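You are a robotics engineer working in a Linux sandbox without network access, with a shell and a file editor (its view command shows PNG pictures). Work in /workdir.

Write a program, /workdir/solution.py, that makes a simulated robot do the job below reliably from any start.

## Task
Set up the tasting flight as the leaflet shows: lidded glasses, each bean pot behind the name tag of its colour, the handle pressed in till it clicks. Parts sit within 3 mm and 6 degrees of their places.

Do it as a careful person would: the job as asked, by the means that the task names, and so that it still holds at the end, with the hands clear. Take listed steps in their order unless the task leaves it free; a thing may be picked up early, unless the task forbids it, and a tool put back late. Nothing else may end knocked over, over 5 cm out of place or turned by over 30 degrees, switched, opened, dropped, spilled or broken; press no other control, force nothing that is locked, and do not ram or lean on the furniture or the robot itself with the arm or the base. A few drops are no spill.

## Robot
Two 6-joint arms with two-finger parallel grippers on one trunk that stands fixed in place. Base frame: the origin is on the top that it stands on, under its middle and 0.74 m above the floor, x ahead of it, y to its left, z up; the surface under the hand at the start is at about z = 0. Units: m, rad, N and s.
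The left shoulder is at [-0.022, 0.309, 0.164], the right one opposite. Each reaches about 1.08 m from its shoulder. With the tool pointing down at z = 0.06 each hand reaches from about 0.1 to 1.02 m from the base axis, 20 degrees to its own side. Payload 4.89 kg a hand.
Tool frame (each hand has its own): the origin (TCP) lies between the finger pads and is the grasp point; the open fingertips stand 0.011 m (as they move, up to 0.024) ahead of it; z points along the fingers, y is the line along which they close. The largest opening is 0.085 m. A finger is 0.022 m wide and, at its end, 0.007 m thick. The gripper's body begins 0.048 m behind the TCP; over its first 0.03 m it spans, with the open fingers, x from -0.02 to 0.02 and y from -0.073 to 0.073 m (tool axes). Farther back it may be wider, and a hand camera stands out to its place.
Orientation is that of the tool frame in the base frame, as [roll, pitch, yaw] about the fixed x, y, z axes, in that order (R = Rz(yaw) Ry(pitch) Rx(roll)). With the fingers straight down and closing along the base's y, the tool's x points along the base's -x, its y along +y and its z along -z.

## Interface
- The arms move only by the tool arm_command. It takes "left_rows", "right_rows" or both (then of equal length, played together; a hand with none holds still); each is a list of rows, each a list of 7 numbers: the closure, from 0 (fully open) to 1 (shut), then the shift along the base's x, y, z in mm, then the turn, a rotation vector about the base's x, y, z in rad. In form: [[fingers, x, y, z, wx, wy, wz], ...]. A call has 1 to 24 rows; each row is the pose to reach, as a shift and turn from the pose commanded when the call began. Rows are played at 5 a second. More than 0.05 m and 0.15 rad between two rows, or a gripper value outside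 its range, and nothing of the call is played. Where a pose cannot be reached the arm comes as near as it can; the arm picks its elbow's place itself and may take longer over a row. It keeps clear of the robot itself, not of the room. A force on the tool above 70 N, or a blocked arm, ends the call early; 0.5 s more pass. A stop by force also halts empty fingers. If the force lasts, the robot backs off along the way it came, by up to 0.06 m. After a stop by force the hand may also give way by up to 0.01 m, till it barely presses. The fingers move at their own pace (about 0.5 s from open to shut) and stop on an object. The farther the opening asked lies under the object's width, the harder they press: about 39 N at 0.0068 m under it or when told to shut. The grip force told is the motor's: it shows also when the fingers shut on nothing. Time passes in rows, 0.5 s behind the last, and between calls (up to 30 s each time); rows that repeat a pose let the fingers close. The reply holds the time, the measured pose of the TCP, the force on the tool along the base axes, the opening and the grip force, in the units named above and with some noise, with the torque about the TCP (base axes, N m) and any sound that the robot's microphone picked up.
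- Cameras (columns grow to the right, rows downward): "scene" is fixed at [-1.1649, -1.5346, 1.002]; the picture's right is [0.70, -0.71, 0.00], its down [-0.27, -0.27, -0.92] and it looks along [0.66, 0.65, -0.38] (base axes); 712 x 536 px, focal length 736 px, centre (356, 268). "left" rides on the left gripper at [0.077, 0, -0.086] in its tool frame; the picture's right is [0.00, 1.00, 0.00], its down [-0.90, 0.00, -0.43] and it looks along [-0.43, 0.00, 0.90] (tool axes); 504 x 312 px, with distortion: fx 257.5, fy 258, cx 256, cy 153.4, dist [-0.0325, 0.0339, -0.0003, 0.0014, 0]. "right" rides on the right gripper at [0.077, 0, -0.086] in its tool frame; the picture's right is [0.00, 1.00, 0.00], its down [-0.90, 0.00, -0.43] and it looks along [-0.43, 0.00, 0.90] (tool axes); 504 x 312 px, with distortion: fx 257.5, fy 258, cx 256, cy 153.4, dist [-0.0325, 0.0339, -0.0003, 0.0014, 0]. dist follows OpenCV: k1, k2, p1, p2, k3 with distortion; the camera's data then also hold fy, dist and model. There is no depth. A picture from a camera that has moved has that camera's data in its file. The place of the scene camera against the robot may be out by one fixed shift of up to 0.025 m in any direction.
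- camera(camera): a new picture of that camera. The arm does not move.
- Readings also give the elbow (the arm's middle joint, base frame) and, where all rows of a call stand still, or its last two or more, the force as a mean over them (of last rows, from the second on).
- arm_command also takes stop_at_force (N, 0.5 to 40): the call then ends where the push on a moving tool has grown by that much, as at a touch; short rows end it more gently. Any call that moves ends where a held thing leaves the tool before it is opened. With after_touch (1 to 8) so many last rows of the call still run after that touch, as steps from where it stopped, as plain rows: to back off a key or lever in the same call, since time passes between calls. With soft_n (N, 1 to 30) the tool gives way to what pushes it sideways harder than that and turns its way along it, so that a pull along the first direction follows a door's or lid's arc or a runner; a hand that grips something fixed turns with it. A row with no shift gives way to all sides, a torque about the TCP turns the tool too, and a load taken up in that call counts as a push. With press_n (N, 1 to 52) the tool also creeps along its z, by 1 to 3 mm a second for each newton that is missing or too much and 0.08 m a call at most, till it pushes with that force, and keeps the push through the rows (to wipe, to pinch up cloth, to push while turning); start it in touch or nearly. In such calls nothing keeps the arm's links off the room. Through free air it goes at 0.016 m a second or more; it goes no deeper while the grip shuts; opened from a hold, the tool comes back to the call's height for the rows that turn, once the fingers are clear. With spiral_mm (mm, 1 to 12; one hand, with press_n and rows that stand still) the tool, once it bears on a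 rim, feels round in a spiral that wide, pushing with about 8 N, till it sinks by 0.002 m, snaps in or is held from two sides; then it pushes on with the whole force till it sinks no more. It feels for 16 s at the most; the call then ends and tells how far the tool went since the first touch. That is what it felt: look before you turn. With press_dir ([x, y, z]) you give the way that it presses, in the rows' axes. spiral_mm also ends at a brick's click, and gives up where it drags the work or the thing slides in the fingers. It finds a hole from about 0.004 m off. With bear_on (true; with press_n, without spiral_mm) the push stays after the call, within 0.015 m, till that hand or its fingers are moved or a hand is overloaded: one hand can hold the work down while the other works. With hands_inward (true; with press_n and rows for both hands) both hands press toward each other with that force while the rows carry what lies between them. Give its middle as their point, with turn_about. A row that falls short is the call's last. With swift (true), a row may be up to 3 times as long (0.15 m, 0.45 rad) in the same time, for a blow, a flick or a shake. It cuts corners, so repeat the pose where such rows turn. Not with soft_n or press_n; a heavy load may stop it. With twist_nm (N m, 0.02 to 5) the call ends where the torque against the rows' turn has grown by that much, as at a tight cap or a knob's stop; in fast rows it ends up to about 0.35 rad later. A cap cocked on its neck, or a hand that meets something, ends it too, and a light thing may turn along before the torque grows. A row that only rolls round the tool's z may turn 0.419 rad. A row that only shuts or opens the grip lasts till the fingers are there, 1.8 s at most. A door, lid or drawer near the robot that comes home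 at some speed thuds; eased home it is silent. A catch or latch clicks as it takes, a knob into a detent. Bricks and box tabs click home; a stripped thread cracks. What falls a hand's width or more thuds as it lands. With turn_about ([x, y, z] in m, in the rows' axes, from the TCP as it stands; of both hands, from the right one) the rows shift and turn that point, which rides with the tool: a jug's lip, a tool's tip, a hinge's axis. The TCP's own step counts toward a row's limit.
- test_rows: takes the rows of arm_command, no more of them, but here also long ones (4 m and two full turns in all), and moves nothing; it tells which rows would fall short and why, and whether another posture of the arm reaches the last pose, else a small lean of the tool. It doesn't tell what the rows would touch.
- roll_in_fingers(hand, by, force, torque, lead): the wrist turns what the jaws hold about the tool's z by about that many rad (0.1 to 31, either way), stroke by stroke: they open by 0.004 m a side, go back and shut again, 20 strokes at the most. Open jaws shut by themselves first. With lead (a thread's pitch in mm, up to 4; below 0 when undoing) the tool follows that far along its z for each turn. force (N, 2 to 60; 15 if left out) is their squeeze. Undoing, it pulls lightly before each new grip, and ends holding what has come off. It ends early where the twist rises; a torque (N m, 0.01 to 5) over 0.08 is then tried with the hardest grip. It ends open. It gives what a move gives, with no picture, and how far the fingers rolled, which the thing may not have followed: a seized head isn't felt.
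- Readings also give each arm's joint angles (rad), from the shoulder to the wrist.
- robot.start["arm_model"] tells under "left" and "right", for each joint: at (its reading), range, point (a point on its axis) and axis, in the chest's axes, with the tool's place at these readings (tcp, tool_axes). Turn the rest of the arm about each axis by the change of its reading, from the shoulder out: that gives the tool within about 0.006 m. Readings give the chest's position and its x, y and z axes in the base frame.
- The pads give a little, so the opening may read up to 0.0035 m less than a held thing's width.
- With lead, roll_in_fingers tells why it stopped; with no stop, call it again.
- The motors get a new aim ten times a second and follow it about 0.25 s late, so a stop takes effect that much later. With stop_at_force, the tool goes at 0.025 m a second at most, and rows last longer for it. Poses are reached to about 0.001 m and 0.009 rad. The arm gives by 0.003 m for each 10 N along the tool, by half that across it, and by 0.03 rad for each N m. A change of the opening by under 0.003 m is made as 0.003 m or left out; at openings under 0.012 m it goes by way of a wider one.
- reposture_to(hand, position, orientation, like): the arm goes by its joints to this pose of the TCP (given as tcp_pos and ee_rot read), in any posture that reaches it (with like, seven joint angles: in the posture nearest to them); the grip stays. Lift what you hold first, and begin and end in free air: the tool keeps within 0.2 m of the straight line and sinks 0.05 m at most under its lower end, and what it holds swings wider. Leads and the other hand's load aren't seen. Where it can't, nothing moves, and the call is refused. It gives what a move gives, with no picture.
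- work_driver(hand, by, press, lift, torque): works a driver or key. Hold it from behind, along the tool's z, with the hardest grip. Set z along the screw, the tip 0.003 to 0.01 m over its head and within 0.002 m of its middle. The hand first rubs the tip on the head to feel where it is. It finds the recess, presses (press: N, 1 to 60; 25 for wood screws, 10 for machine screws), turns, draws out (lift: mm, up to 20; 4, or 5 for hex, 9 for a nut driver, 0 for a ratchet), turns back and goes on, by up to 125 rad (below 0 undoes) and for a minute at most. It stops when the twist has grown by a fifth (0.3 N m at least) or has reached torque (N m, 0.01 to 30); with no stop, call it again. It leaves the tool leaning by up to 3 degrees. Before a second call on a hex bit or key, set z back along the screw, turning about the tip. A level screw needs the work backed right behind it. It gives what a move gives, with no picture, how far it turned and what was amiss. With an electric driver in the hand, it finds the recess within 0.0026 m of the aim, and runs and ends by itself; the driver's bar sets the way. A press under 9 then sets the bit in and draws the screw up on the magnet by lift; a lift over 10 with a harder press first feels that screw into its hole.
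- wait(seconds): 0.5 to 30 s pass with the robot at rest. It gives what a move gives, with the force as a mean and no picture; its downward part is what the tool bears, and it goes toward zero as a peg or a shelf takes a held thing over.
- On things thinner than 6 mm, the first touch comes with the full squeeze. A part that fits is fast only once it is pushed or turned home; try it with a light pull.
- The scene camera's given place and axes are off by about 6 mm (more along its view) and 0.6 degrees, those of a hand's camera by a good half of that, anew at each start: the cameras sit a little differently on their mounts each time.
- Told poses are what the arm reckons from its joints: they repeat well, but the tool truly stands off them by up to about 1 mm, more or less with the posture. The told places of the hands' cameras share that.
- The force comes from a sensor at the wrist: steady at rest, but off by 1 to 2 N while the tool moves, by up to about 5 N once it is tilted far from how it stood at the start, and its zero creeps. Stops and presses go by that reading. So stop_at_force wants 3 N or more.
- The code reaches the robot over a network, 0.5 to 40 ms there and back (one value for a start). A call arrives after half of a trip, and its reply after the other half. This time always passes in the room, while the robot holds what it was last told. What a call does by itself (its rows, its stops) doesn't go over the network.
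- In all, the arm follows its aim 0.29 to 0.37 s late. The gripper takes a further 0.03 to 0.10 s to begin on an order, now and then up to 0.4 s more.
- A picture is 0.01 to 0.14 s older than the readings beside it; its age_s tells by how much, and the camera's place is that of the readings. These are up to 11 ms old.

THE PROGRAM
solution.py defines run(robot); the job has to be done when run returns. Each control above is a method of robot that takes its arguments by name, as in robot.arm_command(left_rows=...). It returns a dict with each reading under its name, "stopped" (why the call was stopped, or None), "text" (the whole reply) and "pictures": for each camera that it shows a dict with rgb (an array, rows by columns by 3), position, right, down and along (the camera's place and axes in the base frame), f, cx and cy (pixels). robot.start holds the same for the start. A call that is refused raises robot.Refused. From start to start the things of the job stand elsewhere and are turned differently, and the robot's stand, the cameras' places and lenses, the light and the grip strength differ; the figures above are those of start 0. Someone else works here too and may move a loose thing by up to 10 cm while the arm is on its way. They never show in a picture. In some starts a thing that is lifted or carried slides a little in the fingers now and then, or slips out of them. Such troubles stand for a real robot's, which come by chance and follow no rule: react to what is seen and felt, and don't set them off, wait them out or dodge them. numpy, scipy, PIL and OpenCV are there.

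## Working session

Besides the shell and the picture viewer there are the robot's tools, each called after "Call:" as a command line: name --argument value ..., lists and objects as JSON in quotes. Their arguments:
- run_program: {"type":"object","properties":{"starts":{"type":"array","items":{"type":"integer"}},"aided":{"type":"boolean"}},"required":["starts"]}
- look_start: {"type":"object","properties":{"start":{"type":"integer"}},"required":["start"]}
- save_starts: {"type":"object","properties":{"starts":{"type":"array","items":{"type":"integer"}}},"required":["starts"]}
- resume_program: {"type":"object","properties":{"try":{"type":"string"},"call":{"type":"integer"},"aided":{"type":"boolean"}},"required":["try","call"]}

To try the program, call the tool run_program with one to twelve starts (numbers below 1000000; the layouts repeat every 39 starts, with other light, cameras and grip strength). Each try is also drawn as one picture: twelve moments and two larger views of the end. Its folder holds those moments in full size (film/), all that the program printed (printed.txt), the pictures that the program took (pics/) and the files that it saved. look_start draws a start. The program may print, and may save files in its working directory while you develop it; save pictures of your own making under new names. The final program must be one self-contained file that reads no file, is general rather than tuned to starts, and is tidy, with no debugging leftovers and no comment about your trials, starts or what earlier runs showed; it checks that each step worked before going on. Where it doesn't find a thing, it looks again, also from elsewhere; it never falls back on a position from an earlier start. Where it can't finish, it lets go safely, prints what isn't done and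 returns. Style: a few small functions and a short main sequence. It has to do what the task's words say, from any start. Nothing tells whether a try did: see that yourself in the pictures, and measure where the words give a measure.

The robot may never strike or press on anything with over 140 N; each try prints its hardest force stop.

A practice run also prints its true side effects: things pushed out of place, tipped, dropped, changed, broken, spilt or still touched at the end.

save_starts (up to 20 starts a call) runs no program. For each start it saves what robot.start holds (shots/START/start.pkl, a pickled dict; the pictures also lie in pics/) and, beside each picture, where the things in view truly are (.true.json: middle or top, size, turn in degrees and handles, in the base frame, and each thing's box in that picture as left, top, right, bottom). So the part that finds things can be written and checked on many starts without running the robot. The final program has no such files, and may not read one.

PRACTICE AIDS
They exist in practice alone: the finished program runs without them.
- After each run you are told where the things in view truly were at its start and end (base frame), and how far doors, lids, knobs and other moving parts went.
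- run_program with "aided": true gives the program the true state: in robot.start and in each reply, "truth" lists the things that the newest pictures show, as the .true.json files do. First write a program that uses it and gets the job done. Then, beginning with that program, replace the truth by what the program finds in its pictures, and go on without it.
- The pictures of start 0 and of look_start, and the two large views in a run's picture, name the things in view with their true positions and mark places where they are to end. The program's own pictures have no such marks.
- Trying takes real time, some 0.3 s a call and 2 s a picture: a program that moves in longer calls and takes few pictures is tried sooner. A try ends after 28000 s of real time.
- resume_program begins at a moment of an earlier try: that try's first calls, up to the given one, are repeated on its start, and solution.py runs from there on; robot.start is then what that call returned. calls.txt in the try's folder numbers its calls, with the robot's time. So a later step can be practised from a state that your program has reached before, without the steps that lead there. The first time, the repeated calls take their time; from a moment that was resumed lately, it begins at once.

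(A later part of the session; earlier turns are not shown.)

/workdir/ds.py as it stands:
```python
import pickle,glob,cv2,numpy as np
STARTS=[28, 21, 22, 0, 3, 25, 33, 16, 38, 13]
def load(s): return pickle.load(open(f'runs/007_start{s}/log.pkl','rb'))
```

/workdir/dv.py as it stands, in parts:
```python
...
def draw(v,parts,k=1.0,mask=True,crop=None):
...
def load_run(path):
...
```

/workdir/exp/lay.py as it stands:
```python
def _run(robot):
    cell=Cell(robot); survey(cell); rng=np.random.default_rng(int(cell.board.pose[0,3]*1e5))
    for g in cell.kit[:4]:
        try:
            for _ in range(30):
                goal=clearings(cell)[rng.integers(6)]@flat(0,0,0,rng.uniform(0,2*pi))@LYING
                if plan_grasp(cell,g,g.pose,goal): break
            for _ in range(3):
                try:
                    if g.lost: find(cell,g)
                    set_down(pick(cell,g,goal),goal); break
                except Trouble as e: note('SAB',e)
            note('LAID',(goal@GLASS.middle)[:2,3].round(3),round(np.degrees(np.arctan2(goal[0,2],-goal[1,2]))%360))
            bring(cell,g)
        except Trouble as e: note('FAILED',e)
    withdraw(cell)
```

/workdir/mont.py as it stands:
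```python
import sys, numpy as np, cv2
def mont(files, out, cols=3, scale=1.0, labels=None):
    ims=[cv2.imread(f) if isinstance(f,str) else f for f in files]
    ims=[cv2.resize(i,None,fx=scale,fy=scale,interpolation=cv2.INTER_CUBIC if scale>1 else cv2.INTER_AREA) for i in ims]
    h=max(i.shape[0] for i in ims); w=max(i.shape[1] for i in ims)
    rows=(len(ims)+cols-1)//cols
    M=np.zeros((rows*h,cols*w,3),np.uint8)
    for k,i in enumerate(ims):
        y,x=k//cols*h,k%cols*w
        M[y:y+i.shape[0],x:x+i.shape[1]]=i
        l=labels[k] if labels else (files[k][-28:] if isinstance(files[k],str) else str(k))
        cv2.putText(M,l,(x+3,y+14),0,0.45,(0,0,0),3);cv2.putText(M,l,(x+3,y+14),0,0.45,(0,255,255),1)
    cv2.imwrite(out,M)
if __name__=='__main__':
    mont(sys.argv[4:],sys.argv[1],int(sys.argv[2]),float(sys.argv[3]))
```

View /workdir/v/a.png

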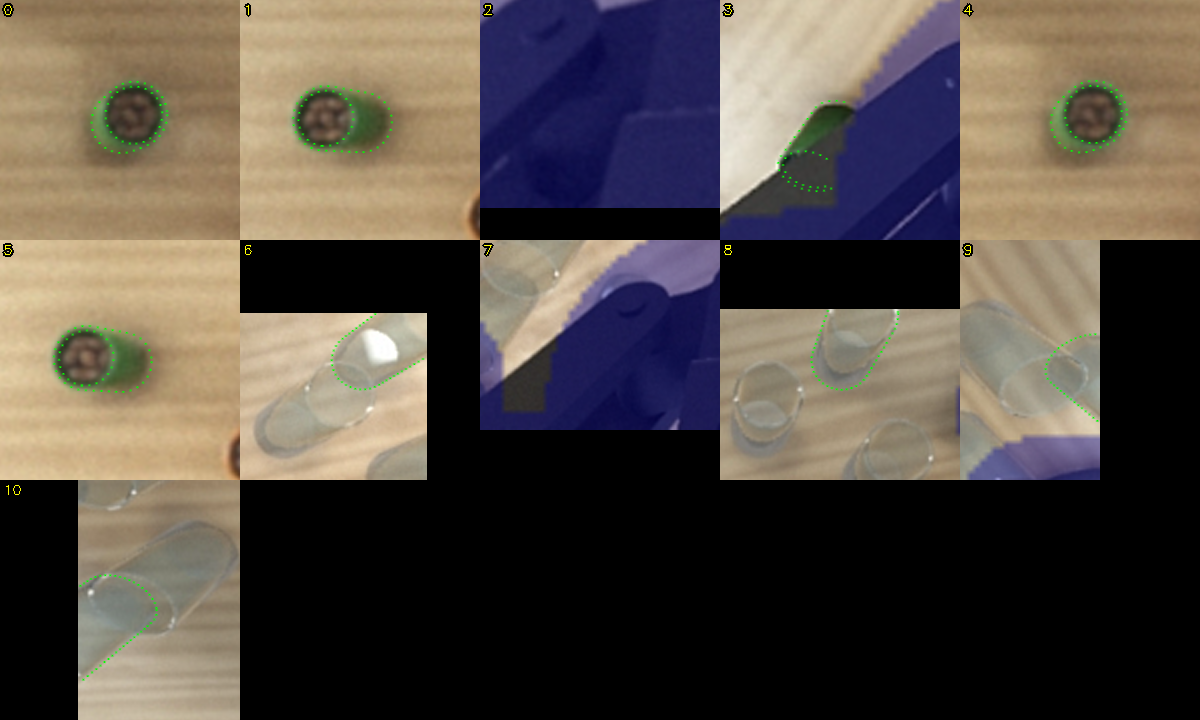

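Call:
run_program --starts '[73,76,91,55,72,41,62,69]'

```text
start 73: the program ran to its end; ended at 2930 s after 2019 calls; force stops 0; side effects: none; picture: runs/020_start73/film.png
truly, at the start (base frame, m): flight board middle [0.233, -0.069, 0.011], turned -98.0 degrees; tasting glass middle [0.078, 0.169, 0.03], turned -78.0 degrees; aroma lid middle [0.303, 0.213, 0.014], turned 175.0 degrees; red bean pot middle [0.321, -0.287, 0.016], turned -77.0 degrees; red name tag middle [0.429, -0.349, 0.023], turned -75.0 degrees; tasting glass middle [0.021, 0.236, 0.03], turned -62.0 degrees; aroma lid middle [0.253, 0.285, 0.014], turned -54.0 degrees; orange name tag middle [0.483, -0.334, 0.023], turned -75.0 degrees; tasting glass middle [0.166, 0.174, 0.03], turned -71.0 degrees; aroma lid middle [0.38, 0.257, 0.014], turned -85.0 degrees; purple bean pot middle [0.364, -0.392, 0.016], turned 74.0 degrees; purple name tag middle [0.413, -0.287, 0.023], turned -75.0 degrees; tasting glass middle [0.12, 0.258, 0.03], turned -52.0 degrees; aroma lid middle [0.347, 0.347, 0.014], turned 68.0 degrees; green bean pot middle [0.193, -0.385, 0.016], turned 87.0 degrees; green name tag middle [0.467, -0.273, 0.023], turned -75.0 degrees
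truly, at the end (base frame, m): flight board middle [0.234, -0.08, 0.011], turned -98.0 degrees; tasting glass middle [0.264, -0.119, 0.042], turned -48.0 degrees; aroma lid middle [0.265, -0.118, 0.079], turned 100.0 degrees; red bean pot middle [0.232, 0.027, 0.029], turned -89.0 degrees; red name tag middle [0.196, 0.031, 0.03], turned -98.0 degrees; tasting glass middle [0.285, 0.019, 0.042], turned -133.0 degrees; aroma lid middle [0.274, -0.049, 0.079], turned -117.0 degrees; orange bean pot middle [0.222, -0.042, 0.029], turned 94.0 degrees; orange name tag middle [0.185, -0.037, 0.03], turned -98.0 degrees; tasting glass middle [0.255, -0.189, 0.042], turned -79.0 degrees; aroma lid middle [0.285, 0.02, 0.079], turned -124.0 degrees; purple bean pot middle [0.211, -0.112, 0.029], turned 87.0 degrees; purple name tag middle [0.176, -0.106, 0.03], turned -98.0 degrees; tasting glass middle [0.274, -0.05, 0.042], turned -64.0 degrees; aroma lid middle [0.254, -0.188, 0.079], turned -30.0 degrees; green bean pot middle [0.202, -0.182, 0.029], turned -132.0 degrees
[228 p35] SLID glass 19
[309 p48] SLID lid 6.07
[710 p106] TROUBLE green tag the green tag slipped out of the fingers
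[933 p123] DOUBT handle
[946 p126] BOARD AGAIN 0.17
[960 p129] BOARD AGAIN 0.0826
[1000 p132] BOARD AGAIN 0.135
[1015 p136] BOARD AGAIN 0.14
[1043 p140] BOARD AGAIN 0.157
[1062 p143] BOARD AGAIN 0.134
[1077 p146] BOARD AGAIN 0.106
[1092 p149] BOARD AGAIN 0.21
[1107 p152] BOARD AGAIN 0.108
[1140 p155] BOARD AGAIN 0.236
[1155 p158] BOARD AGAIN 0.201
[1170 p161] TROUBLE handle the handle does not sit right
[1363 p199] TROUBLE handle the handle is nowhere to be seen
[1557 p237] TROUBLE handle the handle is nowhere to be seen
[1754 p275] TROUBLE handle the handle is nowhere to be seen
[1948 p313] TROUBLE handle the handle is nowhere to be seen
[2142 p351] TROUBLE handle the handle is nowhere to be seen
[2334 p389] TROUBLE handle the handle is nowhere to be seen
[2528 p427] TROUBLE handle the handle is nowhere to be seen
[2721 p465] TROUBLE handle the handle is nowhere to be seen
[2915 p503] TROUBLE handle the handle is nowhere to be seen
Stopped: the handle could not be put in place. Not in place: handle
left 1 real 5170 cpu 244 sim 2929.7

start 76: the program ran to its end; ended at 832 s after 548 calls; force stops 0; side effects: none; picture: runs/020_start76/film.png
truly, at the start (base frame, m): flight board middle [0.295, -0.059, 0.011], turned 90.0 degrees; aroma lid middle [0.392, 0.197, 0.014], turned -172.0 degrees; red bean pot middle [0.349, -0.307, 0.016], turned -108.0 degrees; red name tag middle [0.421, -0.4, 0.023], turned -87.0 degrees; tasting glass middle [0.179, 0.247, 0.03], turned -55.0 degrees; aroma lid middle [0.385, 0.292, 0.014], turned -84.0 degrees; orange name tag middle [0.477, -0.397, 0.023], turned -87.0 degrees; tasting glass middle [0.315, 0.188, 0.03], turned -91.0 degrees; aroma lid middle [0.488, 0.168, 0.014], turned -82.0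 degrees; purple bean pot middle [0.259, -0.346, 0.016], turned 27.0 degrees; purple name tag middle [0.418, -0.336, 0.023], turned -87.0 degrees; tasting glass middle [0.212, 0.166, 0.03], turned -81.0 degrees; aroma lid middle [0.462, 0.286, 0.014], turned -79.0 degrees; green name tag middle [0.473, -0.333, 0.023], turned -87.0 degrees; carry handle middle [0.465, -0.065, 0.085], turned -87.0 degrees; leaflet middle [0.646, 0.249, 0.133], turned -80.0 degrees
truly, at the end (base frame, m): flight board middle [0.295, -0.059, 0.011], turned 90.0 degrees; tasting glass middle [0.258, -0.094, 0.042], turned 1.0 degrees; aroma lid middle [0.259, -0.094, 0.079], turned 144.0 degrees; red bean pot middle [0.312, -0.164, 0.029], turned -107.0 degrees; red name tag middle [0.349, -0.164, 0.03], turned 90.0 degrees; tasting glass middle [0.259, -0.164, 0.042], turned -107.0 degrees; aroma lid middle [0.258, -0.024, 0.079], turned -165.0 degrees; orange bean pot middle [0.312, -0.094, 0.029], turned -101.0 degrees; orange name tag middle [0.348, -0.093, 0.03], turned 90.0 degrees; tasting glass middle [0.258, 0.046, 0.042], turned -54.0 degrees; aroma lid middle [0.258, -0.164, 0.079], turned -96.0 degrees; purple bean pot middle [0.312, -0.023, 0.029], turned 34.0 degrees; purple name tag middle [0.349, -0.023, 0.03], turned 90.0 degrees; tasting glass middle [0.259, -0.024, 0.042], turned -81.0 degrees; aroma lid middle [0.258, 0.046, 0.079], turned -123.0 degrees; green bean pot middle [0.311, 0.047, 0.029], turned 169.0 degrees
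[807 p119] PRESSED snap [ 0.1795  0.5404 -1.0833] [-7.9, -11.2, 52.5]
The tasting flight is set up.
left 0 real 1621 cpu 64 sim 831.8

start 91: the program ran to its end; ended at 559 s after 368 calls; force stops 0; side effects: none; picture: runs/020_start91/film.png
truly, at the start (base frame, m): flight board middle [0.261, -0.106, 0.011], turned 68.0 degrees; tasting glass middle [0.155, 0.133, 0.03], turned -116.0 degrees; aroma lid middle [0.36, 0.141, 0.014], turned -71.0 degrees; red bean pot middle [0.334, -0.364, 0.016], turned -144.0 degrees; red name tag middle [0.399, -0.434, 0.023], turned -88.0 degrees; tasting glass middle [0.117, 0.239, 0.03], turned -80.0 degrees; aroma lid middle [0.35, 0.263, 0.014], turned -71.0 degrees; orange bean pot middle [0.155, -0.358, 0.016], turned -26.0 degrees; orange name tag middle [0.454, -0.432, 0.023], turned -88.0 degrees; tasting glass middle [0.285, 0.143, 0.03], turned -96.0 degrees; aroma lid middle [0.507, 0.075, 0.014], turned -70.0 degrees; purple bean pot middle [0.325, -0.443, 0.016], turned 108.0 degrees; purple name tag middle [0.396, -0.37, 0.023], turned -88.0 degrees; tasting glass middle [0.238, 0.274, 0.03], turned -96.0 degrees; aroma lid middle [0.457, 0.283, 0.014], turned -60.0 degrees; green bean pot middle [0.203, -0.478, 0.016], turned 45.0 degrees
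truly, at the end (base frame, m): flight board middle [0.261, -0.106, 0.011], turned 68.0 degrees; tasting glass middle [0.155, 0.133, 0.03], turned -116.0 degrees; aroma lid middle [0.36, 0.141, 0.014], turned -71.0 degrees; red bean pot middle [0.334, -0.364, 0.016], turned -144.0 degrees; red name tag middle [0.399, -0.434, 0.023], turned -88.0 degrees; tasting glass middle [0.117, 0.239, 0.03], turned -80.0 degrees; aroma lid middle [0.35, 0.263, 0.014], turned -71.0 degrees; orange bean pot middle [0.155, -0.358, 0.016], turned -26.0 degrees; orange name tag middle [0.454, -0.432, 0.023], turned -88.0 degrees; tasting glass middle [0.285, 0.143, 0.03], turned -96.0 degrees; aroma lid middle [0.507, 0.075, 0.014], turned -70.0 degrees; purple bean pot middle [0.325, -0.443, 0.016], turned 108.0 degrees; purple name tag middle [0.396, -0.37, 0.023], turned -88.0 degrees; tasting glass middle [0.241, 0.273, 0.03], turned -87.0 degrees; aroma lid middle [0.457, 0.283, 0.014], turned -60.0 degrees; green bean pot middle [0.203, -0.478, 0.016], turned 45.0 degrees
[76 p14] NOT FOUND green pot
[153 p23] TROUBLE glass the glass is not over its seat
[176 p28] TROUBLE glass the glass is not over its seat
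[242 p39] TROUBLE glass the glass is not over its seat
[265 p44] TROUBLE glass the glass is not over its seat
[329 p55] TROUBLE glass the glass is not over its seat
[353 p60] TROUBLE glass the glass is not over its seat
[418 p71] TROUBLE glass the glass is not over its seat
[442 p76] TROUBLE glass the glass is not over its seat
[507 p87] TROUBLE glass the glass is not over its seat
[531 p92] TROUBLE glass the glass is not over its seat
Stopped: the glass could not be put in place. Not in place: glass, glass, glass, glass, lid, lid, lid, lid, red pot, orange pot, purple pot, green pot, red tag, orange tag, purple tag, green tag, handle
left 17 real 1159 cpu 50 sim 559.4

start 55: the program ran to its end; ended at 736 s after 494 calls; force stops 0; side effects: none; picture: runs/020_start55/film.png
truly, at the start (base frame, m): flight board middle [0.315, 0.138, 0.011], turned -95.0 degrees; tasting glass middle [0.272, 0.407, 0.03], turned -133.0 degrees; aroma lid middle [0.446, 0.358, 0.014], turned -86.0 degrees; red bean pot middle [0.272, -0.1, 0.016], turned -122.0 degrees; red name tag middle [0.326, -0.197, 0.023], turned -100.0 degrees; tasting glass middle [0.17, 0.478, 0.03], turned -135.0 degrees; aroma lid middle [0.41, 0.522, 0.014], turned -125.0 degrees; orange name tag middle [0.381, -0.207, 0.023], turned -100.0 degrees; tasting glass middle [0.363, 0.374, 0.03], turned -116.0 degrees; aroma lid middle [0.542, 0.355, 0.014], turned -87.0 degrees; purple bean pot middle [0.264, -0.179, 0.016], turned 2.0 degrees; purple name tag middle [0.338, -0.134, 0.023], turned -100.0 degrees; tasting glass middle [0.312, 0.508, 0.03], turned -89.0 degrees; aroma lid middle [0.482, 0.455, 0.014], turned -81.0 degrees; green bean pot middle [0.159, -0.085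, 0.016], turned 59.0 degrees; green name tag middle [0.393, -0.144, 0.023], turned -100.0 degrees
truly, at the end (base frame, m): flight board middle [0.314, 0.137, 0.011], turned -95.0 degrees; tasting glass middle [0.348, 0.099, 0.042], turned 162.0 degrees; aroma lid middle [0.359, 0.239, 0.079], turned -136.0 degrees; red bean pot middle [0.306, 0.243, 0.029], turned -82.0 degrees; red name tag middle [0.269, 0.246, 0.03], turned -95.0 degrees; tasting glass middle [0.353, 0.169, 0.042], turned 94.0 degrees; aroma lid middle [0.342, 0.029, 0.079], turned 148.0 degrees; orange bean pot middle [0.3, 0.173, 0.029], turned 138.0 degrees; orange name tag middle [0.263, 0.176, 0.03], turned -95.0 degrees; tasting glass middle [0.342, 0.03, 0.042], turned 150.0 degrees; aroma lid middle [0.353, 0.169, 0.079], turned 178.0 degrees; purple bean pot middle [0.294, 0.104, 0.029], turned 29.0 degrees; purple name tag middle [0.258, 0.106, 0.03], turned -94.0 degrees; tasting glass middle [0.359, 0.24, 0.042], turned -146.0 degrees; aroma lid middle [0.348, 0.099, 0.079], turned -131.0 degrees; green bean pot middle [0.289, 0.034, 0.029], turned 142.0 degrees
[710 p119] PRESSED snap [-0.2259 -0.3352 -2.4833] [-9.1, -8.8, 52.8]
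The tasting flight is set up.
left 0 real 1525 cpu 64 sim 735.5

start 72: the program ran to its end; ended at 748 s after 503 calls; force stops 0; side effects: none; picture: runs/020_start72/film.png
truly, at the start (base frame, m): flight board middle [0.222, -0.203, 0.011], turned 171.0 degrees; tasting glass middle [0.236, 0.035, 0.03], turned -123.0 degrees; aroma lid middle [0.356, 0.117, 0.014], turned -123.0 degrees; red bean pot middle [0.368, -0.347, 0.016], turned -75.0 degrees; red name tag middle [0.397, -0.534, 0.023], turned -93.0 degrees; tasting glass middle [0.149, 0.129, 0.03], turned -76.0 degrees; aroma lid middle [0.448, 0.04, 0.014], turned -114.0 degrees; orange bean pot middle [0.22, -0.352, 0.016], turned -109.0 degrees; orange name tag middle [0.453, -0.536, 0.023], turned -93.0 degrees; tasting glass middle [0.278, -0.048, 0.03], turned -72.0 degrees; aroma lid middle [0.536, 0.032, 0.014], turned -84.0 degrees; purple bean pot middle [0.312, -0.511, 0.016], turned -176.0 degrees; purple name tag middle [0.4, -0.47, 0.023], turned -93.0 degrees; tasting glass middle [0.358, 0.021, 0.03], turned -93.0 degrees; aroma lid middle [0.513, 0.134, 0.014], turned -147.0 degrees; green bean pot middle [0.145, -0.495, 0.016], turned 78.0 degrees
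truly, at the end (base frame, m): flight board middle [0.224, -0.19, 0.011], turned 170.0 degrees; tasting glass middle [0.321, -0.245, 0.042], turned -134.0 degrees; aroma lid middle [0.184, -0.219, 0.079], turned -118.0 degrees; red bean pot middle [0.33, -0.192, 0.029], turned 16.0 degrees; red name tag middle [0.337, -0.156, 0.03], turned 169.0 degrees; tasting glass middle [0.114, -0.206, 0.042], turned -61.0 degrees; aroma lid middle [0.114, -0.206, 0.079], turned -140.0 degrees; orange bean pot middle [0.261, -0.18, 0.029], turned -22.0 degrees; orange name tag middle [0.268, -0.144, 0.03], turned 170.0 degrees; tasting glass middle [0.183, -0.22, 0.042], turned -51.0 degrees; aroma lid middle [0.253, -0.232, 0.079], turned -111.0 degrees; purple bean pot middle [0.192, -0.167, 0.029], turned -66.0 degrees; tasting glass middle [0.252, -0.233, 0.042], turned -111.0 degrees; aroma lid middle [0.321, -0.244, 0.079], turned 172.0 degrees; carry handle middle [0.217, -0.226, 0.087], turned 170.0 degrees
[721 p119] PRESSED snap [ 0.3029  0.3599 -1.6833] [-11.3, -4.3, 49.8]
The tasting flight is set up.
left 0 real 1582 cpu 63 sim 748.2

start 41: the program ran to its end; ended at 741 s after 509 calls; force stops 0; side effects: none; picture: runs/020_start41/film.png
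truly, at the start (base frame, m): flight board middle [0.231, 0.023, 0.011], turned 81.0 degrees; tasting glass middle [0.168, 0.284, 0.03], turned -107.0 degrees; aroma lid middle [0.394, 0.186, 0.014], turned -125.0 degrees; red bean pot middle [0.348, -0.121, 0.016], turned -66.0 degrees; red name tag middle [0.339, -0.302, 0.023], turned -98.0 degrees; tasting glass middle [0.183, 0.369, 0.03], turned -79.0 degrees; aroma lid middle [0.428, 0.274, 0.014], turned -116.0 degrees; orange bean pot middle [0.075, -0.136, 0.016], turned -49.0 degrees; orange name tag middle [0.395, -0.309, 0.023], turned -98.0 degrees; tasting glass middle [0.308, 0.304, 0.03], turned -91.0 degrees; aroma lid middle [0.524, 0.273, 0.014], turned -107.0 degrees; purple name tag middle [0.348, -0.238, 0.023], turned -98.0 degrees; tasting glass middle [0.276, 0.4, 0.03], turned -118.0 degrees; aroma lid middle [0.453, 0.373, 0.014], turned -111.0 degrees; green bean pot middle [0.127, -0.25, 0.016], turned 27.0 degrees; green name tag middle [0.404, -0.246, 0.023], turned -98.0 degrees
truly, at the end (base frame, m): flight board middle [0.231, 0.023, 0.011], turned 82.0 degrees; tasting glass middle [0.2, 0.063, 0.042], turned -131.0 degrees; aroma lid middle [0.201, 0.063, 0.079], turned 158.0 degrees; red bean pot middle [0.233, -0.084, 0.029], turned -42.0 degrees; aroma lid middle [0.212, 0.132, 0.079], turned 175.0 degrees; orange bean pot middle [0.243, -0.014, 0.029], turned -23.0 degrees; orange name tag middle [0.28, -0.02, 0.03], turned 82.0 degrees; tasting glass middle [0.211, 0.132, 0.042], turned -85.0 degrees; aroma lid middle [0.191, -0.006, 0.079], turned 162.0 degrees; purple bean pot middle [0.253, 0.055, 0.029], turned -63.0 degrees; purple name tag middle [0.29, 0.05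, 0.03], turned 81.0 degrees; tasting glass middle [0.191, -0.006, 0.042], turned 165.0 degrees; green bean pot middle [0.264, 0.124, 0.029], turned 94.0 degrees; green name tag middle [0.3, 0.119, 0.03], turned 82.0 degrees; carry handle middle [0.196, 0.028, 0.087], turned -98.0 degrees
[716 p119] PRESSED snap [-0.1682  0.0053 -1.8833] [-6.2, -9.9, 51.4]
The tasting flight is set up.
left 0 real 1526 cpu 63 sim 740.5

start 62: the program ran to its end; ended at 732 s after 499 calls; force stops 0; side effects: none; picture: runs/020_start62/film.png
truly, at the start (base frame, m): flight board middle [0.329, 0.063, 0.011], turned -85.0 degrees; aroma lid middle [0.356, 0.328, 0.014], turned -83.0 degrees; red bean pot middle [0.224, -0.108, 0.016], turned -93.0 degrees; red name tag middle [0.419, -0.232, 0.023], turned -84.0 degrees; tasting glass middle [0.208, 0.381, 0.03], turned -115.0 degrees; aroma lid middle [0.354, 0.4, 0.014], turned -84.0 degrees; orange bean pot middle [0.283, -0.168, 0.016], turned 109.0 degrees; orange name tag middle [0.475, -0.226, 0.023], turned -84.0 degrees; tasting glass middle [0.294, 0.291, 0.03], turned -86.0 degrees; aroma lid middle [0.472, 0.368, 0.014], turned -92.0 degrees; purple bean pot middle [0.336, -0.219, 0.016], turned 36.0 degrees; purple name tag middle [0.412, -0.169, 0.023], turned -84.0 degrees; tasting glass middle [0.193, 0.286, 0.03], turned -113.0 degrees; aroma lid middle [0.302, 0.514, 0.014], turned -122.0 degrees; green bean pot middle [0.236, -0.251, 0.016], turned 56.0 degrees; green name tag middle [0.468, -0.162, 0.023], turned -84.0 degrees
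truly, at the end (base frame, m): flight board middle [0.329, 0.062, 0.011], turned -85.0 degrees; tasting glass middle [0.355, 0.17, 0.042], turned -96.0 degrees; aroma lid middle [0.362, 0.101, 0.079], turned -41.0 degrees; red bean pot middle [0.302, 0.165, 0.029], turned -79.0 degrees; red name tag middle [0.266, 0.163, 0.03], turned -85.0 degrees; tasting glass middle [0.361, 0.1, 0.042], turned -174.0 degrees; aroma lid middle [0.368, 0.031, 0.079], turned -143.0 degrees; orange bean pot middle [0.309, 0.095, 0.029], turned -167.0 degrees; orange name tag middle [0.272, 0.092, 0.03], turned -84.0 degrees; tasting glass middle [0.367, 0.03, 0.042], turned -89.0 degrees; aroma lid middle [0.374, -0.039, 0.079], turned -147.0 degrees; purple bean pot middle [0.315, 0.026, 0.029], turned 84.0 degrees; purple name tag middle [0.279, 0.023, 0.03], turned -85.0 degrees; tasting glass middle [0.374, -0.039, 0.042], turned -153.0 degrees; aroma lid middle [0.355, 0.171, 0.079], turned 64.0 degrees; green bean pot middle [0.321, -0.044, 0.029], turned 128.0 degrees
[705 p119] PRESSED snap [ 0.6533  0.5189 -1.7833] [-8.7, -10.1, 53.2]
The tasting flight is set up.
left 0 real 1456 cpu 64 sim 732.4

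start 69: the program ran to its end; ended at 436 s after 306 calls; force stops 0; side effects: none; picture: runs/020_start69/film.png
truly, at the start (base frame, m): flight board middle [0.247, 0.219, 0.011], turned -5.0 degrees; tasting glass middle [0.291, 0.366, 0.03], turned -88.0 degrees; aroma lid middle [0.445, 0.331, 0.014], turned -98.0 degrees; red bean pot middle [0.289, -0.108, 0.016], turned -68.0 degrees; red name tag middle [0.352, -0.252, 0.023], turned -97.0 degrees; tasting glass middle [0.236, 0.474, 0.03], turned -128.0 degrees; aroma lid middle [0.451, 0.443, 0.014], turned -106.0 degrees; orange bean pot middle [0.098, -0.028, 0.016], turned -22.0 degrees; orange name tag middle [0.408, -0.259, 0.023], turned -97.0 degrees; tasting glass middle [0.37, 0.349, 0.03], turned -80.0 degrees; aroma lid middle [0.532, 0.328, 0.014], turned 63.0 degrees; purple bean pot middle [0.253, -0.282, 0.016], turned 166.0 degrees; purple name tag middle [0.36, -0.188, 0.023], turned -97.0 degrees; tasting glass middle [0.377, 0.455, 0.03], turned -103.0 degrees; aroma lid middle [0.56, 0.409, 0.014], turned -70.0 degrees; green bean pot middle [0.236, -0.172, 0.016], turned 62.0 degrees
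truly, at the end (base frame, m): flight board middle [0.247, 0.219, 0.011], turned -5.0 degrees; aroma lid middle [0.286, 0.252, 0.079], turned -134.0 degrees; red bean pot middle [0.289, -0.108, 0.016], turned -68.0 degrees; red name tag middle [0.352, -0.252, 0.023], turned -97.0 degrees; tasting glass middle [0.155, 0.279, 0.044], turned 138.0 degrees; aroma lid middle [0.451, 0.443, 0.014], turned -106.0 degrees; orange bean pot middle [0.098, -0.028, 0.016], turned -22.0 degrees; orange name tag middle [0.408, -0.259, 0.023], turned -97.0 degrees; tasting glass middle [0.285, 0.252, 0.042], turned -56.0 degrees; aroma lid middle [0.216, 0.259, 0.079], turned 98.0 degrees; purple bean pot middle [0.253, -0.282, 0.016], turned 166.0 degrees; purple name tag middle [0.36, -0.188, 0.023], turned -97.0 degrees; tasting glass middle [0.355, 0.245, 0.042], turned -132.0 degrees; aroma lid middle [0.178, 0.304, 0.057], turned 11.0 degrees; green bean pot middle [0.236, -0.172, 0.016], turned 62.0 degrees; green name tag middle [0.416, -0.196, 0.023], turned -97.0 degrees
[117 p18] TROUBLE glass the glass is not over its seat
[137 p22] TROUBLE glass the glass is not over its seat
[198 p32] SLID glass 2.58
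[386 p70] TROUBLE lid the left hand did not arrive: stopped in row 8 (left hand): the arm was blocked (upper arm on something outside); the commanded 
[391 p70] TROUBLE lid the left hand did not arrive: stopped in row 4 (left hand): the arm was blocked (upper arm on something outside); the commanded 
[396 p70] TROUBLE lid the left hand did not arrive: stopped in row 4 (left hand): the arm was blocked (upper arm on something outside); the commanded 
[400 p70] TROUBLE lid the left hand did not arrive: stopped in row 5 (left hand): the arm was blocked (upper arm on something outside); the commanded 
[405 p70] TROUBLE lid the left hand did not arrive: stopped in row 6 (left hand): the arm was blocked (upper arm on something outside); the commanded 
[409 p70] TROUBLE lid the left hand did not arrive: stopped in row 5 (left hand): the arm was blocked (upper arm on something outside); the commanded 
[414 p70] TROUBLE lid the left hand did not arrive: stopped in row 6 (left hand): the arm was blocked (upper arm on something outside); the commanded 
[418 p70] TROUBLE lid the left hand did not arrive: stopped in row 7 (left hand): the arm was blocked (upper arm on something outside); the commanded 
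[422 p70] TROUBLE lid the left hand did not arrive: stopped in row 5 (left hand): the arm was blocked (upper arm on something outside); the commanded 
[428 p70] TROUBLE lid the left hand did not arrive: stopped in row 9 (left hand): the arm was blocked (upper arm on something outside); the commanded 
Stopped: the lid could not be put in place. Not in place: lid, red pot, orange pot, purple pot, green pot, red tag, orange tag, purple tag, green tag, handle
left 10 real 978 cpu 61 sim 435.9
```

```bash
cd /workdir && sed -n '/confirm glass/,$p' runs/020_start91/notes.txt | head -16 | cut -c1-170; echo; sed -n '/confirm glass/,$p' runs/020_start69/notes.txt | head -14 | cut -c1-170; echo; grep -A48 "p104\]" runs/020_start73/notes.txt | grep -v twist | cut -c1-170 | head -40; grep -B3 -A2 "DOUBT" runs/020_start73/notes.txt | cut -c1-170; echo; grep "board" runs/020_start72/notes.txt | awk '{gsub(/[\[\]]/," "); if ($5*$5+$6*$6>2) print}'
```

```text
[135 p19] confirm glass 0.926 [ 0.1515 -0.2116] 0 [ 0.2368  0.2747  0.124  -2.093   0.007 ]
[139 p20] confirm glass 0.9 [-0.413   0.1832] 0 [ 0.2369  0.2747  0.0453 -2.093  -0.005 ]
[142 p20] shut 0.0467 [0.0314 0.2641 0.7167] [-0.0017  0.0051  0.0024]
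[145 p21] load 0.861 [-0.7951  0.459   0.    ] 0.873 [-0.3589  1.2023 -0.8156]
[149 p22] load 0.86 [-0.0903 -0.0321  0.    ] 0.879 [ 0.6154  0.3711 -0.8023]
[149 p22] board 0.91 [-2.0516  0.7924] 0.00491
[153 p23] load 0.865 [-0.1161 -0.1033  0.    ] 0.881 [ 0.6655  0.3399 -0.8946]
[153 p23] board 0.4 [0.1704 0.636 ] 0.000146
[153 p23] TROUBLE glass the glass is not over its seat
[168 p26] board 0.966 [ 0.8683 -0.5113] -0.00148
[172 p27] load 0.891 [0.5142 0.276  0.    ] 0.893 [ 0.959   0.5416 -0.4944]
[172 p27] board 0.876 [-0.3413  0.5759] 0.000554
[176 p28] load 0.882 [-0.1569 -0.0625  0.    ] 0.886 [ 0.4341  0.2937 -0.711 ]
[176 p28] board 0.419 [-0.363   0.6933] 0.00106
[176 p28] TROUBLE glass the glass is not over its seat
[189 p28] down [-0.1448  0.5899  0.1031] [-0.0013 -0.0045  0.0011] [ 0.2377  0.2746  0.0443 -1.9611  0.0035]

[104 p15] confirm glass 0.881 [-0.4438 -0.2792] 0 [ 0.2423  0.4784  0.1262 -2.6207  0.449 ]
[108 p16] confirm glass 0.747 [-0.3118  0.1639] 0 [ 0.2415  0.4778  0.0484 -2.6197  0.449 ]
[111 p16] shut 0.0473 [-0.6447  0.3831  0.2808] [ 0.0015 -0.0015  0.0067]
[114 p17] load 0.737 [-0.4487  1.0902  0.    ] 0.735 [-0.0835  1.261  -1.4865]
[117 p18] load 0.769 [-0.5793  0.2589  0.    ] 0.769 [-0.4779  0.0563 -0.8494]
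[117 p18] board 0.406 [ 0.3837 -0.1442] -0.000323
[117 p18] TROUBLE glass the glass is not over its seat
[131 p21] board 0.961 [ 0.2372 -0.0318] 8.81e-05
[137 p22] load 0.758 [0.2068 0.1332 0.    ] 0.778 [ 0.2914 -0.0641 -0.8192]
[137 p22] board 0.421 [0.1407 0.0217] 0.0003
[137 p22] TROUBLE glass the glass is not over its seat
[149 p22] down [ 0.607  -0.0152 -0.296 ] [-0.0014  0.0003  0.0035] [ 0.2419  0.4778  0.0465 -2.6113  0.448 ]
[167 p25] board 0.969 [-0.0657 -0.0486] -0.000365
[179 p28] tipped 0.373 0.293 325 2.0 [0.2385 0.475  0.    ]

[695 p104] board 0.74 [ 1.7879 -3.7253] 0.0237
[695 p104] check purple tag 0.983 [-0.0437 -0.6347]
[700 p105] confirm green tag 0.982 [-0.3407  0.1805] -0.00582 [ 0.4679 -0.2726  0.1285 -1.307   0.002 ]
[704 p106] confirm green tag 0.533 [0.1455 0.2427] -0.000929 [ 0.4676 -0.2718  0.0504 -1.316   0.    ]
[706 p106] shut 0.0041 [ 0.3824  0.3635 -0.0595] [0.0027 0.0096 0.0002]
[710 p106] TROUBLE green tag the green tag slipped out of the fingers
[721 p109] search green tag 0.827 [ 0.4678 -0.2716  0.023 ] [(0.0), (0.0), (0.0), (0.0), (0.0), (0.83)]
[730 p110] confirm green tag 0.973 [ 0.0245 -0.2676] -0.00436 [ 0.468  -0.2718  0.1285 -1.307  -0.005 ]
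[737 p110] shut 0.0041 [-0.0887 -0.0245  0.3405] [ 0.0044  0.0028 -0.0013]
[740 p111] load 0.781 [-0.0869  0.8133  0.    ] 0 None
[744 p112] load 0.765 [0.3869 0.1134 0.    ] 0 None
[744 p112] board 0.799 [ 0.1219 -0.4568] -0.000876
[748 p113] load 0.727 [-0.301   0.1582  0.    ] 0 None
[748 p113] board 0.609 [-0.9278  0.6901] 0.0109
[752 p113] down [-0.411  -0.0532 -0.0019] [-0.0026  0.0039 -0.0022] [ 0.1661 -0.1741  0.0557 -1.6868  0.    ]
[755 p114] board 0.785 [ 0.1043 -0.933 ] -0.00503
[755 p114] check green tag 0.981 [-0.2157 -0.195 ]
[768 p117] board 0.776 [ 0.7636 -0.4675] -0.00798
[768 p117] check lid 0.921 [0.0766 0.3461]
[768 p117] check lid 0.926 [-0.4635  0.5083]
[768 p117] check lid 0.925 [-0.2184  0.591 ]
[768 p117] check lid 0.858 [-0.2646  0.307 ]
[768 p117] check red pot 0.844 [ 0.9742 -0.7472]
[768 p117] check orange pot 0.883 [ 0.6581 -0.1438]
[768 p117] check purple pot 0.814 [ 0.3595 -1.0579]
[768 p117] check green pot 0.857 [ 0.4777 -1.0336]
[768 p117] check red tag 0.929 [ 0.4526 -0.8803]
[768 p117] check orange tag 0.907 [ 0.0995 -0.4044]
[768 p117] check purple tag 0.91 [-0.1484 -0.004 ]
[768 p117] check green tag 0.937 [-0.2753 -0.2684]
[771 p118] confirm handle 0.72 [ 0.0376 -1.0365] -0.0045 [ 0.4071 -0.0107  0.2433  1.826  -0.    ]
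[775 p119] confirm handle 0.645 [ 0.2908 -0.3275] 0.00232 [ 0.4057 -0.0116  0.1659  1.826  -0.002 ]
[778 p119] shut 0.0216 [ 0.4821 -0.0626 -0.0803] [ 0.0096 -0.0012  0.0025]
[781 p120] load 0.595 [ 0.0819 -0.4794  0.    ] 0 None
[787 p121] load 0.52 [0.4263 0.542  0.    ] 0 None
[787 p121] board 0.801 [ 0.2529 -0.4344] -0.00179
[791 p122] load 0.553 [0.0736 0.1963 0.    ] 0 None
[791 p122] board 0.775 [-0.6121  0.3738] 0.00556
[794 p122] down 0 0 [-0.5501 -0.0767 17.    ] [-0.0024 -0.0033  0.0011]
[927 p122] twist -0.033 [ 5.2499 -0.2767  5.8   ] [ 0.0048 -0.0021  0.0341]
[930 p122] twist -0.033 [ 4.9499 -0.6767  0.1   ] [-0.0038 -0.0062  0.0101]
[933 p123] board 0.375 [ 1.7699 -2.1454] -0.0147
[933 p123] DOUBT handle
[946 p126] board 0.404 [ 2.1957 -1.8394] -0.0169
[946 p126] BOARD AGAIN 0.17

 229 p38  board 0.792  -3.2991  4.9723  -0.0301
 397 p66  board 0.94  -1.6003  0.1172  -0.000542
 564 p92  board 0.698  4.9546 4.8107  0.0191
```

```bash
cd /workdir && ls runs/020_start73/pics | sed -n '1,4p;240,252p'; ls runs/020_start69/film runs/020_start73/film
```

```text
000_left.json
000_left.png
000_right.json
000_right.png
133_right.png
1342_left.json
1342_left.png
1345_left.json
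1345_left.png
1348_left.json
1348_left.png
1351_left.json
1351_left.png
1354_left.json
1354_left.png
1357_left.json
1357_left.png
runs/020_start69/film:
00_0s.png
01_18s.png
02_51s.png
03_71s.png
04_111s.png
05_144s.png
06_175s.png
07_219s.png
08_261s.png
09_308s.png
10_384s.png
11_436s.png

runs/020_start73/film:
00_0s.png
01_58s.png
02_156s.png
03_264s.png
04_406s.png
05_637s.png
06_970s.png
07_1205s.png
08_1488s.png
09_1840s.png
10_2387s.png
11_2930s.png
```

```bash
cd /workdir && cat >> dv.py <<'E'
def load_some(path,idx):
    D=pickle.load(open(path+'/log.pkl','rb')); D['log']=[D['log'][i] for i in idx]
    import os; os.makedirs('/tmp/ls',exist_ok=True); pickle.dump(D,open('/tmp/ls/log.pkl','wb')); return load_run('/tmp/ls')
E
cat > t46.py <<'E'
from dv import *
ims=[]
for run,idx in (('020_start91',[22]),('020_start69',[17]),('020_start73',[103,122,123,124])):
    for v in load_some('runs/'+run,idx):
        if v.P[0].pose is None: v.P[0].pose=last
        last=v.P[0].pose
        ims.append(draw(v,[v.P[0]]))
mont(ims,'v/a.png',2,1.3)
E
python3 t46.py; grep "p122\]" runs/020_start73/notes.txt | cut -c1-100 | awk 'NR%5==0 || /down/' ; grep "board" runs/020_start73/notes.txt | awk '{gsub(/[\[\]]/," "); if ($5*$5+$6*$6>2) print}' | head
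```

```text
[794 p122] down 0 0 [-0.5501 -0.0767 17.    ] [-0.0024 -0.0033  0.0011]
[797 p122] twist 0.011 [ 0.1499  0.1233 16.3   ] [-0.0022 -0.0013  0.0011]
[806 p122] twist 0 [ 0.5499 -0.1767 16.2   ] [-0.0002 -0.0016  0.0081]
[813 p122] twist -0.022 [-0.4501  1.1233 13.8   ] [ 0.0018 -0.0018  0.0311]
[822 p122] down 0.0015 0 [ 0.2499 -0.8767 14.7   ] [0.0031 0.0002 0.0001]
[823 p122] twist 0 [ 0.0499 -0.6767 14.    ] [0.0031 0.0002 0.0001]
[832 p122] twist 0.011 [ 0.3499 -1.8767 14.    ] [ 0.0015 -0.0038 -0.0199]
[842 p122] twist -0.033 [ 0.0499 -1.4767 12.    ] [0.0005 0.0046 0.0431]
[852 p122] down -0.0015 0 [ 0.4499  0.1233 19.1   ] [-0.0054 -0.0029 -0.0129]
[860 p122] twist 0.022 [ 0.4499  1.8233 20.2   ] [ 0.0108 -0.0021 -0.0229]
[869 p122] twist -0.033 [ 0.0499  0.9233 18.9   ] [0.0002 0.0016 0.0311]
[877 p122] twist 0 [ 0.5499  0.9233 14.6   ] [-0.0074 -0.0027  0.0051]
[882 p122] down 0 0.005 [-5.2501  0.6233 14.8   ] [-0.0031 -0.0002  0.0021]
[886 p122] twist 0.022 [-5.3501  0.9233 14.3   ] [ 0.0042 -0.0062 -0.0199]
[896 p122] twist -0.011 [-5.1501  0.1233 13.9   ] [-0.0024 -0.0033  0.0131]
[904 p122] twist 0 [-5.3501  0.2233 13.6   ] [-0.0038  0.0021  0.0011]
[909 p122] down 0 -0.005 [ 5.6499 -0.6767 13.8   ] [ 0.0021  0.0003 -0.0019]
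[914 p122] twist 0.022 [ 4.2499 -0.5767 13.1   ] [-0.003  -0.     -0.0159]
[923 p122] twist -0.011 [ 5.0499  0.1233 12.4   ] [ 0.0026 -0.0039  0.0151]
 186 p26  board 0.906  -1.8199 -3.2185  -0.00762
 443 p68  board 0.878  -0.652  -1.5878  0.00388
 695 p104  board 0.74   1.7879 -3.7253  0.0237
 933 p123  board 0.375   1.7699 -2.1454  -0.0147
 946 p126  board 0.404   2.1957 -1.8394  -0.0169
 960 p129  board 0.394   2.2552 -1.828   -0.0188
 1000 p132  board 0.378   1.4409 -2.5826  -0.0196
 1015 p136  board 0.528   0.8221 -2.7045  -0.0205
 1043 p140  board 0.506   1.8829 -1.5116  -0.0175
 1062 p143  board 0.419   3.1091 -4.9547  -0.0196
```

View /workdir/v/a.png

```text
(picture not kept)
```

```bash
cd /workdir && grep -B5 "695 p104\] board" runs/020_start73/notes.txt | cut -c1-150; grep -B4 "186 p26\] board" runs/020_start73/notes.txt | cut -c1-150; grep -B4 "229 p38\] board\|564 p92\] board" runs/020_start72/notes.txt | cut -c1-150; echo; for r in runs/018_* runs/020_*; do echo $r spirals $(grep -c spiral $r/notes.txt) twists $(grep -c twist $r/notes.txt) $(grep "down 0 0" $r/notes.txt | cut -c1-60); done
cat > t46.py <<'E'
from dv import *
ims=[]
for run,idx in (('020_start73',[118,119,120,121]),('020_start55',[115,117])):
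    for v in load_some('runs/'+run,idx):
        ims.append(draw(v,[v.P[-1]],mask=False))
mont(ims,'v/a.png',2,1.3)
E
python3 t46.py
```

```text
[666 p102] board 0.841 [-0.4585 -0.3823] -9.21e-05
[671 p103] load 0.73 [ 0.1579 -0.203   0.    ] 0 None
[671 p103] board 0.689 [-0.1819  0.2936] -0.00161
[673 p103] down [-0.4569 -0.3234 16.0975] [-0.0005 -0.0036  0.0036] [ 0.1722 -0.0983  0.0553 -1.7206  0.    ]
[691 p103] spiral  [ 2.9431 -6.0234  5.4975] [-0.3, -3.7, 8.8]
[695 p104] board 0.74 [ 1.7879 -3.7253] 0.0237
[170 p25] load 0.919 [0.1354 0.2979 0.    ] 0.92 [0.1209 0.263  0.0426]
[170 p25] board 0.921 [0.3323 0.4531] 0.000997
[173 p25] down [-0.1761 -0.2342  2.9001] [-0.0006 -0.0015 -0.0063] [ 0.2739 -0.0382  0.056  -1.9777 -0.    ]
[183 p25] spiral  it sank and bears again, or is held fro [-0.8761 -2.7342 -0.0999] [0.3, -0.6, 0.4]
[186 p26] board 0.906 [-1.8199 -3.2185] -0.00762
[205 p37] load 0.866 [-0.2185  0.2764 -0.    ] 0.897 [ 0.4859 -0.1742 -0.9358]
[205 p37] board 0.967 [0.0262 0.3946] -0.000458
[208 p37] down [-0.5385 -0.2662  2.7015] [0.0088 0.0075 0.0012] [ 0.1137 -0.2228  0.055   2.5928  0.    ]
[226 p37] spiral  [-2.4385  8.9338 -0.2985] [-1.8, -7.7, 7.5]
[229 p38] board 0.792 [-3.2991  4.9723] -0.0301
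--
[540 p91] load 0.775 [ 0.3465 -0.1314  0.    ] 0 None
[540 p91] board 0.775 [-0.2579  0.2675] 0.00315
[543 p91] down [ 0.4595 -0.0655 10.802 ] [-0.0013 -0.0048 -0.0018] [ 0.3307 -0.1634  0.0554  2.9598  0.    ]
[561 p91] spiral  [ 3.3595  6.6345 -0.098 ] [4.5, 5.6, 4.4]
[564 p92] board 0.698 [4.9546 4.8107] 0.0191

runs/018_start31 spirals 5 twists 0 [885 p140] down 0 0 [0.2965 0.6161 0.6979] [-0.0039 0.0057
runs/018_start32 spirals 1 twists 0 [747 p118] down 0 0 [0.1993 0.8804 0.4014] [-0.0033 0.0009
runs/018_start34 spirals 0 twists 0
runs/018_start35 spirals 6 twists 13 [728 p122] down 0 0 [-0.1521 0.5868 15.003 ] [-0.0034 0.00
runs/018_start36 spirals 1 twists 11 [646 p118] down 0 0 [-0.4276 -0.1076 13.901 ] [-0.0012 -0.00
runs/018_start37 spirals 1 twists 0
runs/018_start52 spirals 0 twists 0
runs/018_start66 spirals 0 twists 4 [676 p118] down 0 0 [ 0.009 0.3515 13.5975] [ 0.0019 -0.00
runs/020_start41 spirals 1 twists 0 [703 p118] down 0 0 [0.4419 0.1856 0.601 ] [-0.0017 0.0019
runs/020_start55 spirals 2 twists 0 [696 p118] down 0 0 [0.0643 0.1681 0.399 ] [-0.0009 0.0007
runs/020_start62 spirals 1 twists 4 [687 p118] down 0 0 [ 0.6803 -0.5666 14.8999] [ 0.0028 -0.00
runs/020_start69 spirals 0 twists 0
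runs/020_start72 spirals 3 twists 0 [707 p118] down 0 0 [ 0.269 -0.0634 0.8025] [ 0.0065 -0.00
runs/020_start73 spirals 4 twists 72 [794 p122] down 0 0 [-0.5501 -0.0767 17. ] [-0.0024 -0.00 [882 p122] down 0 0.005 [-5.2501 0.6233 14.8 ] [-0.0031 -
runs/020_start76 spirals 2 twists 0 [793 p118] down 0 0 [0.5274 0.3556 0.2989] [0.005 0.0016 0.
runs/020_start91 spirals 0 twists 0
```

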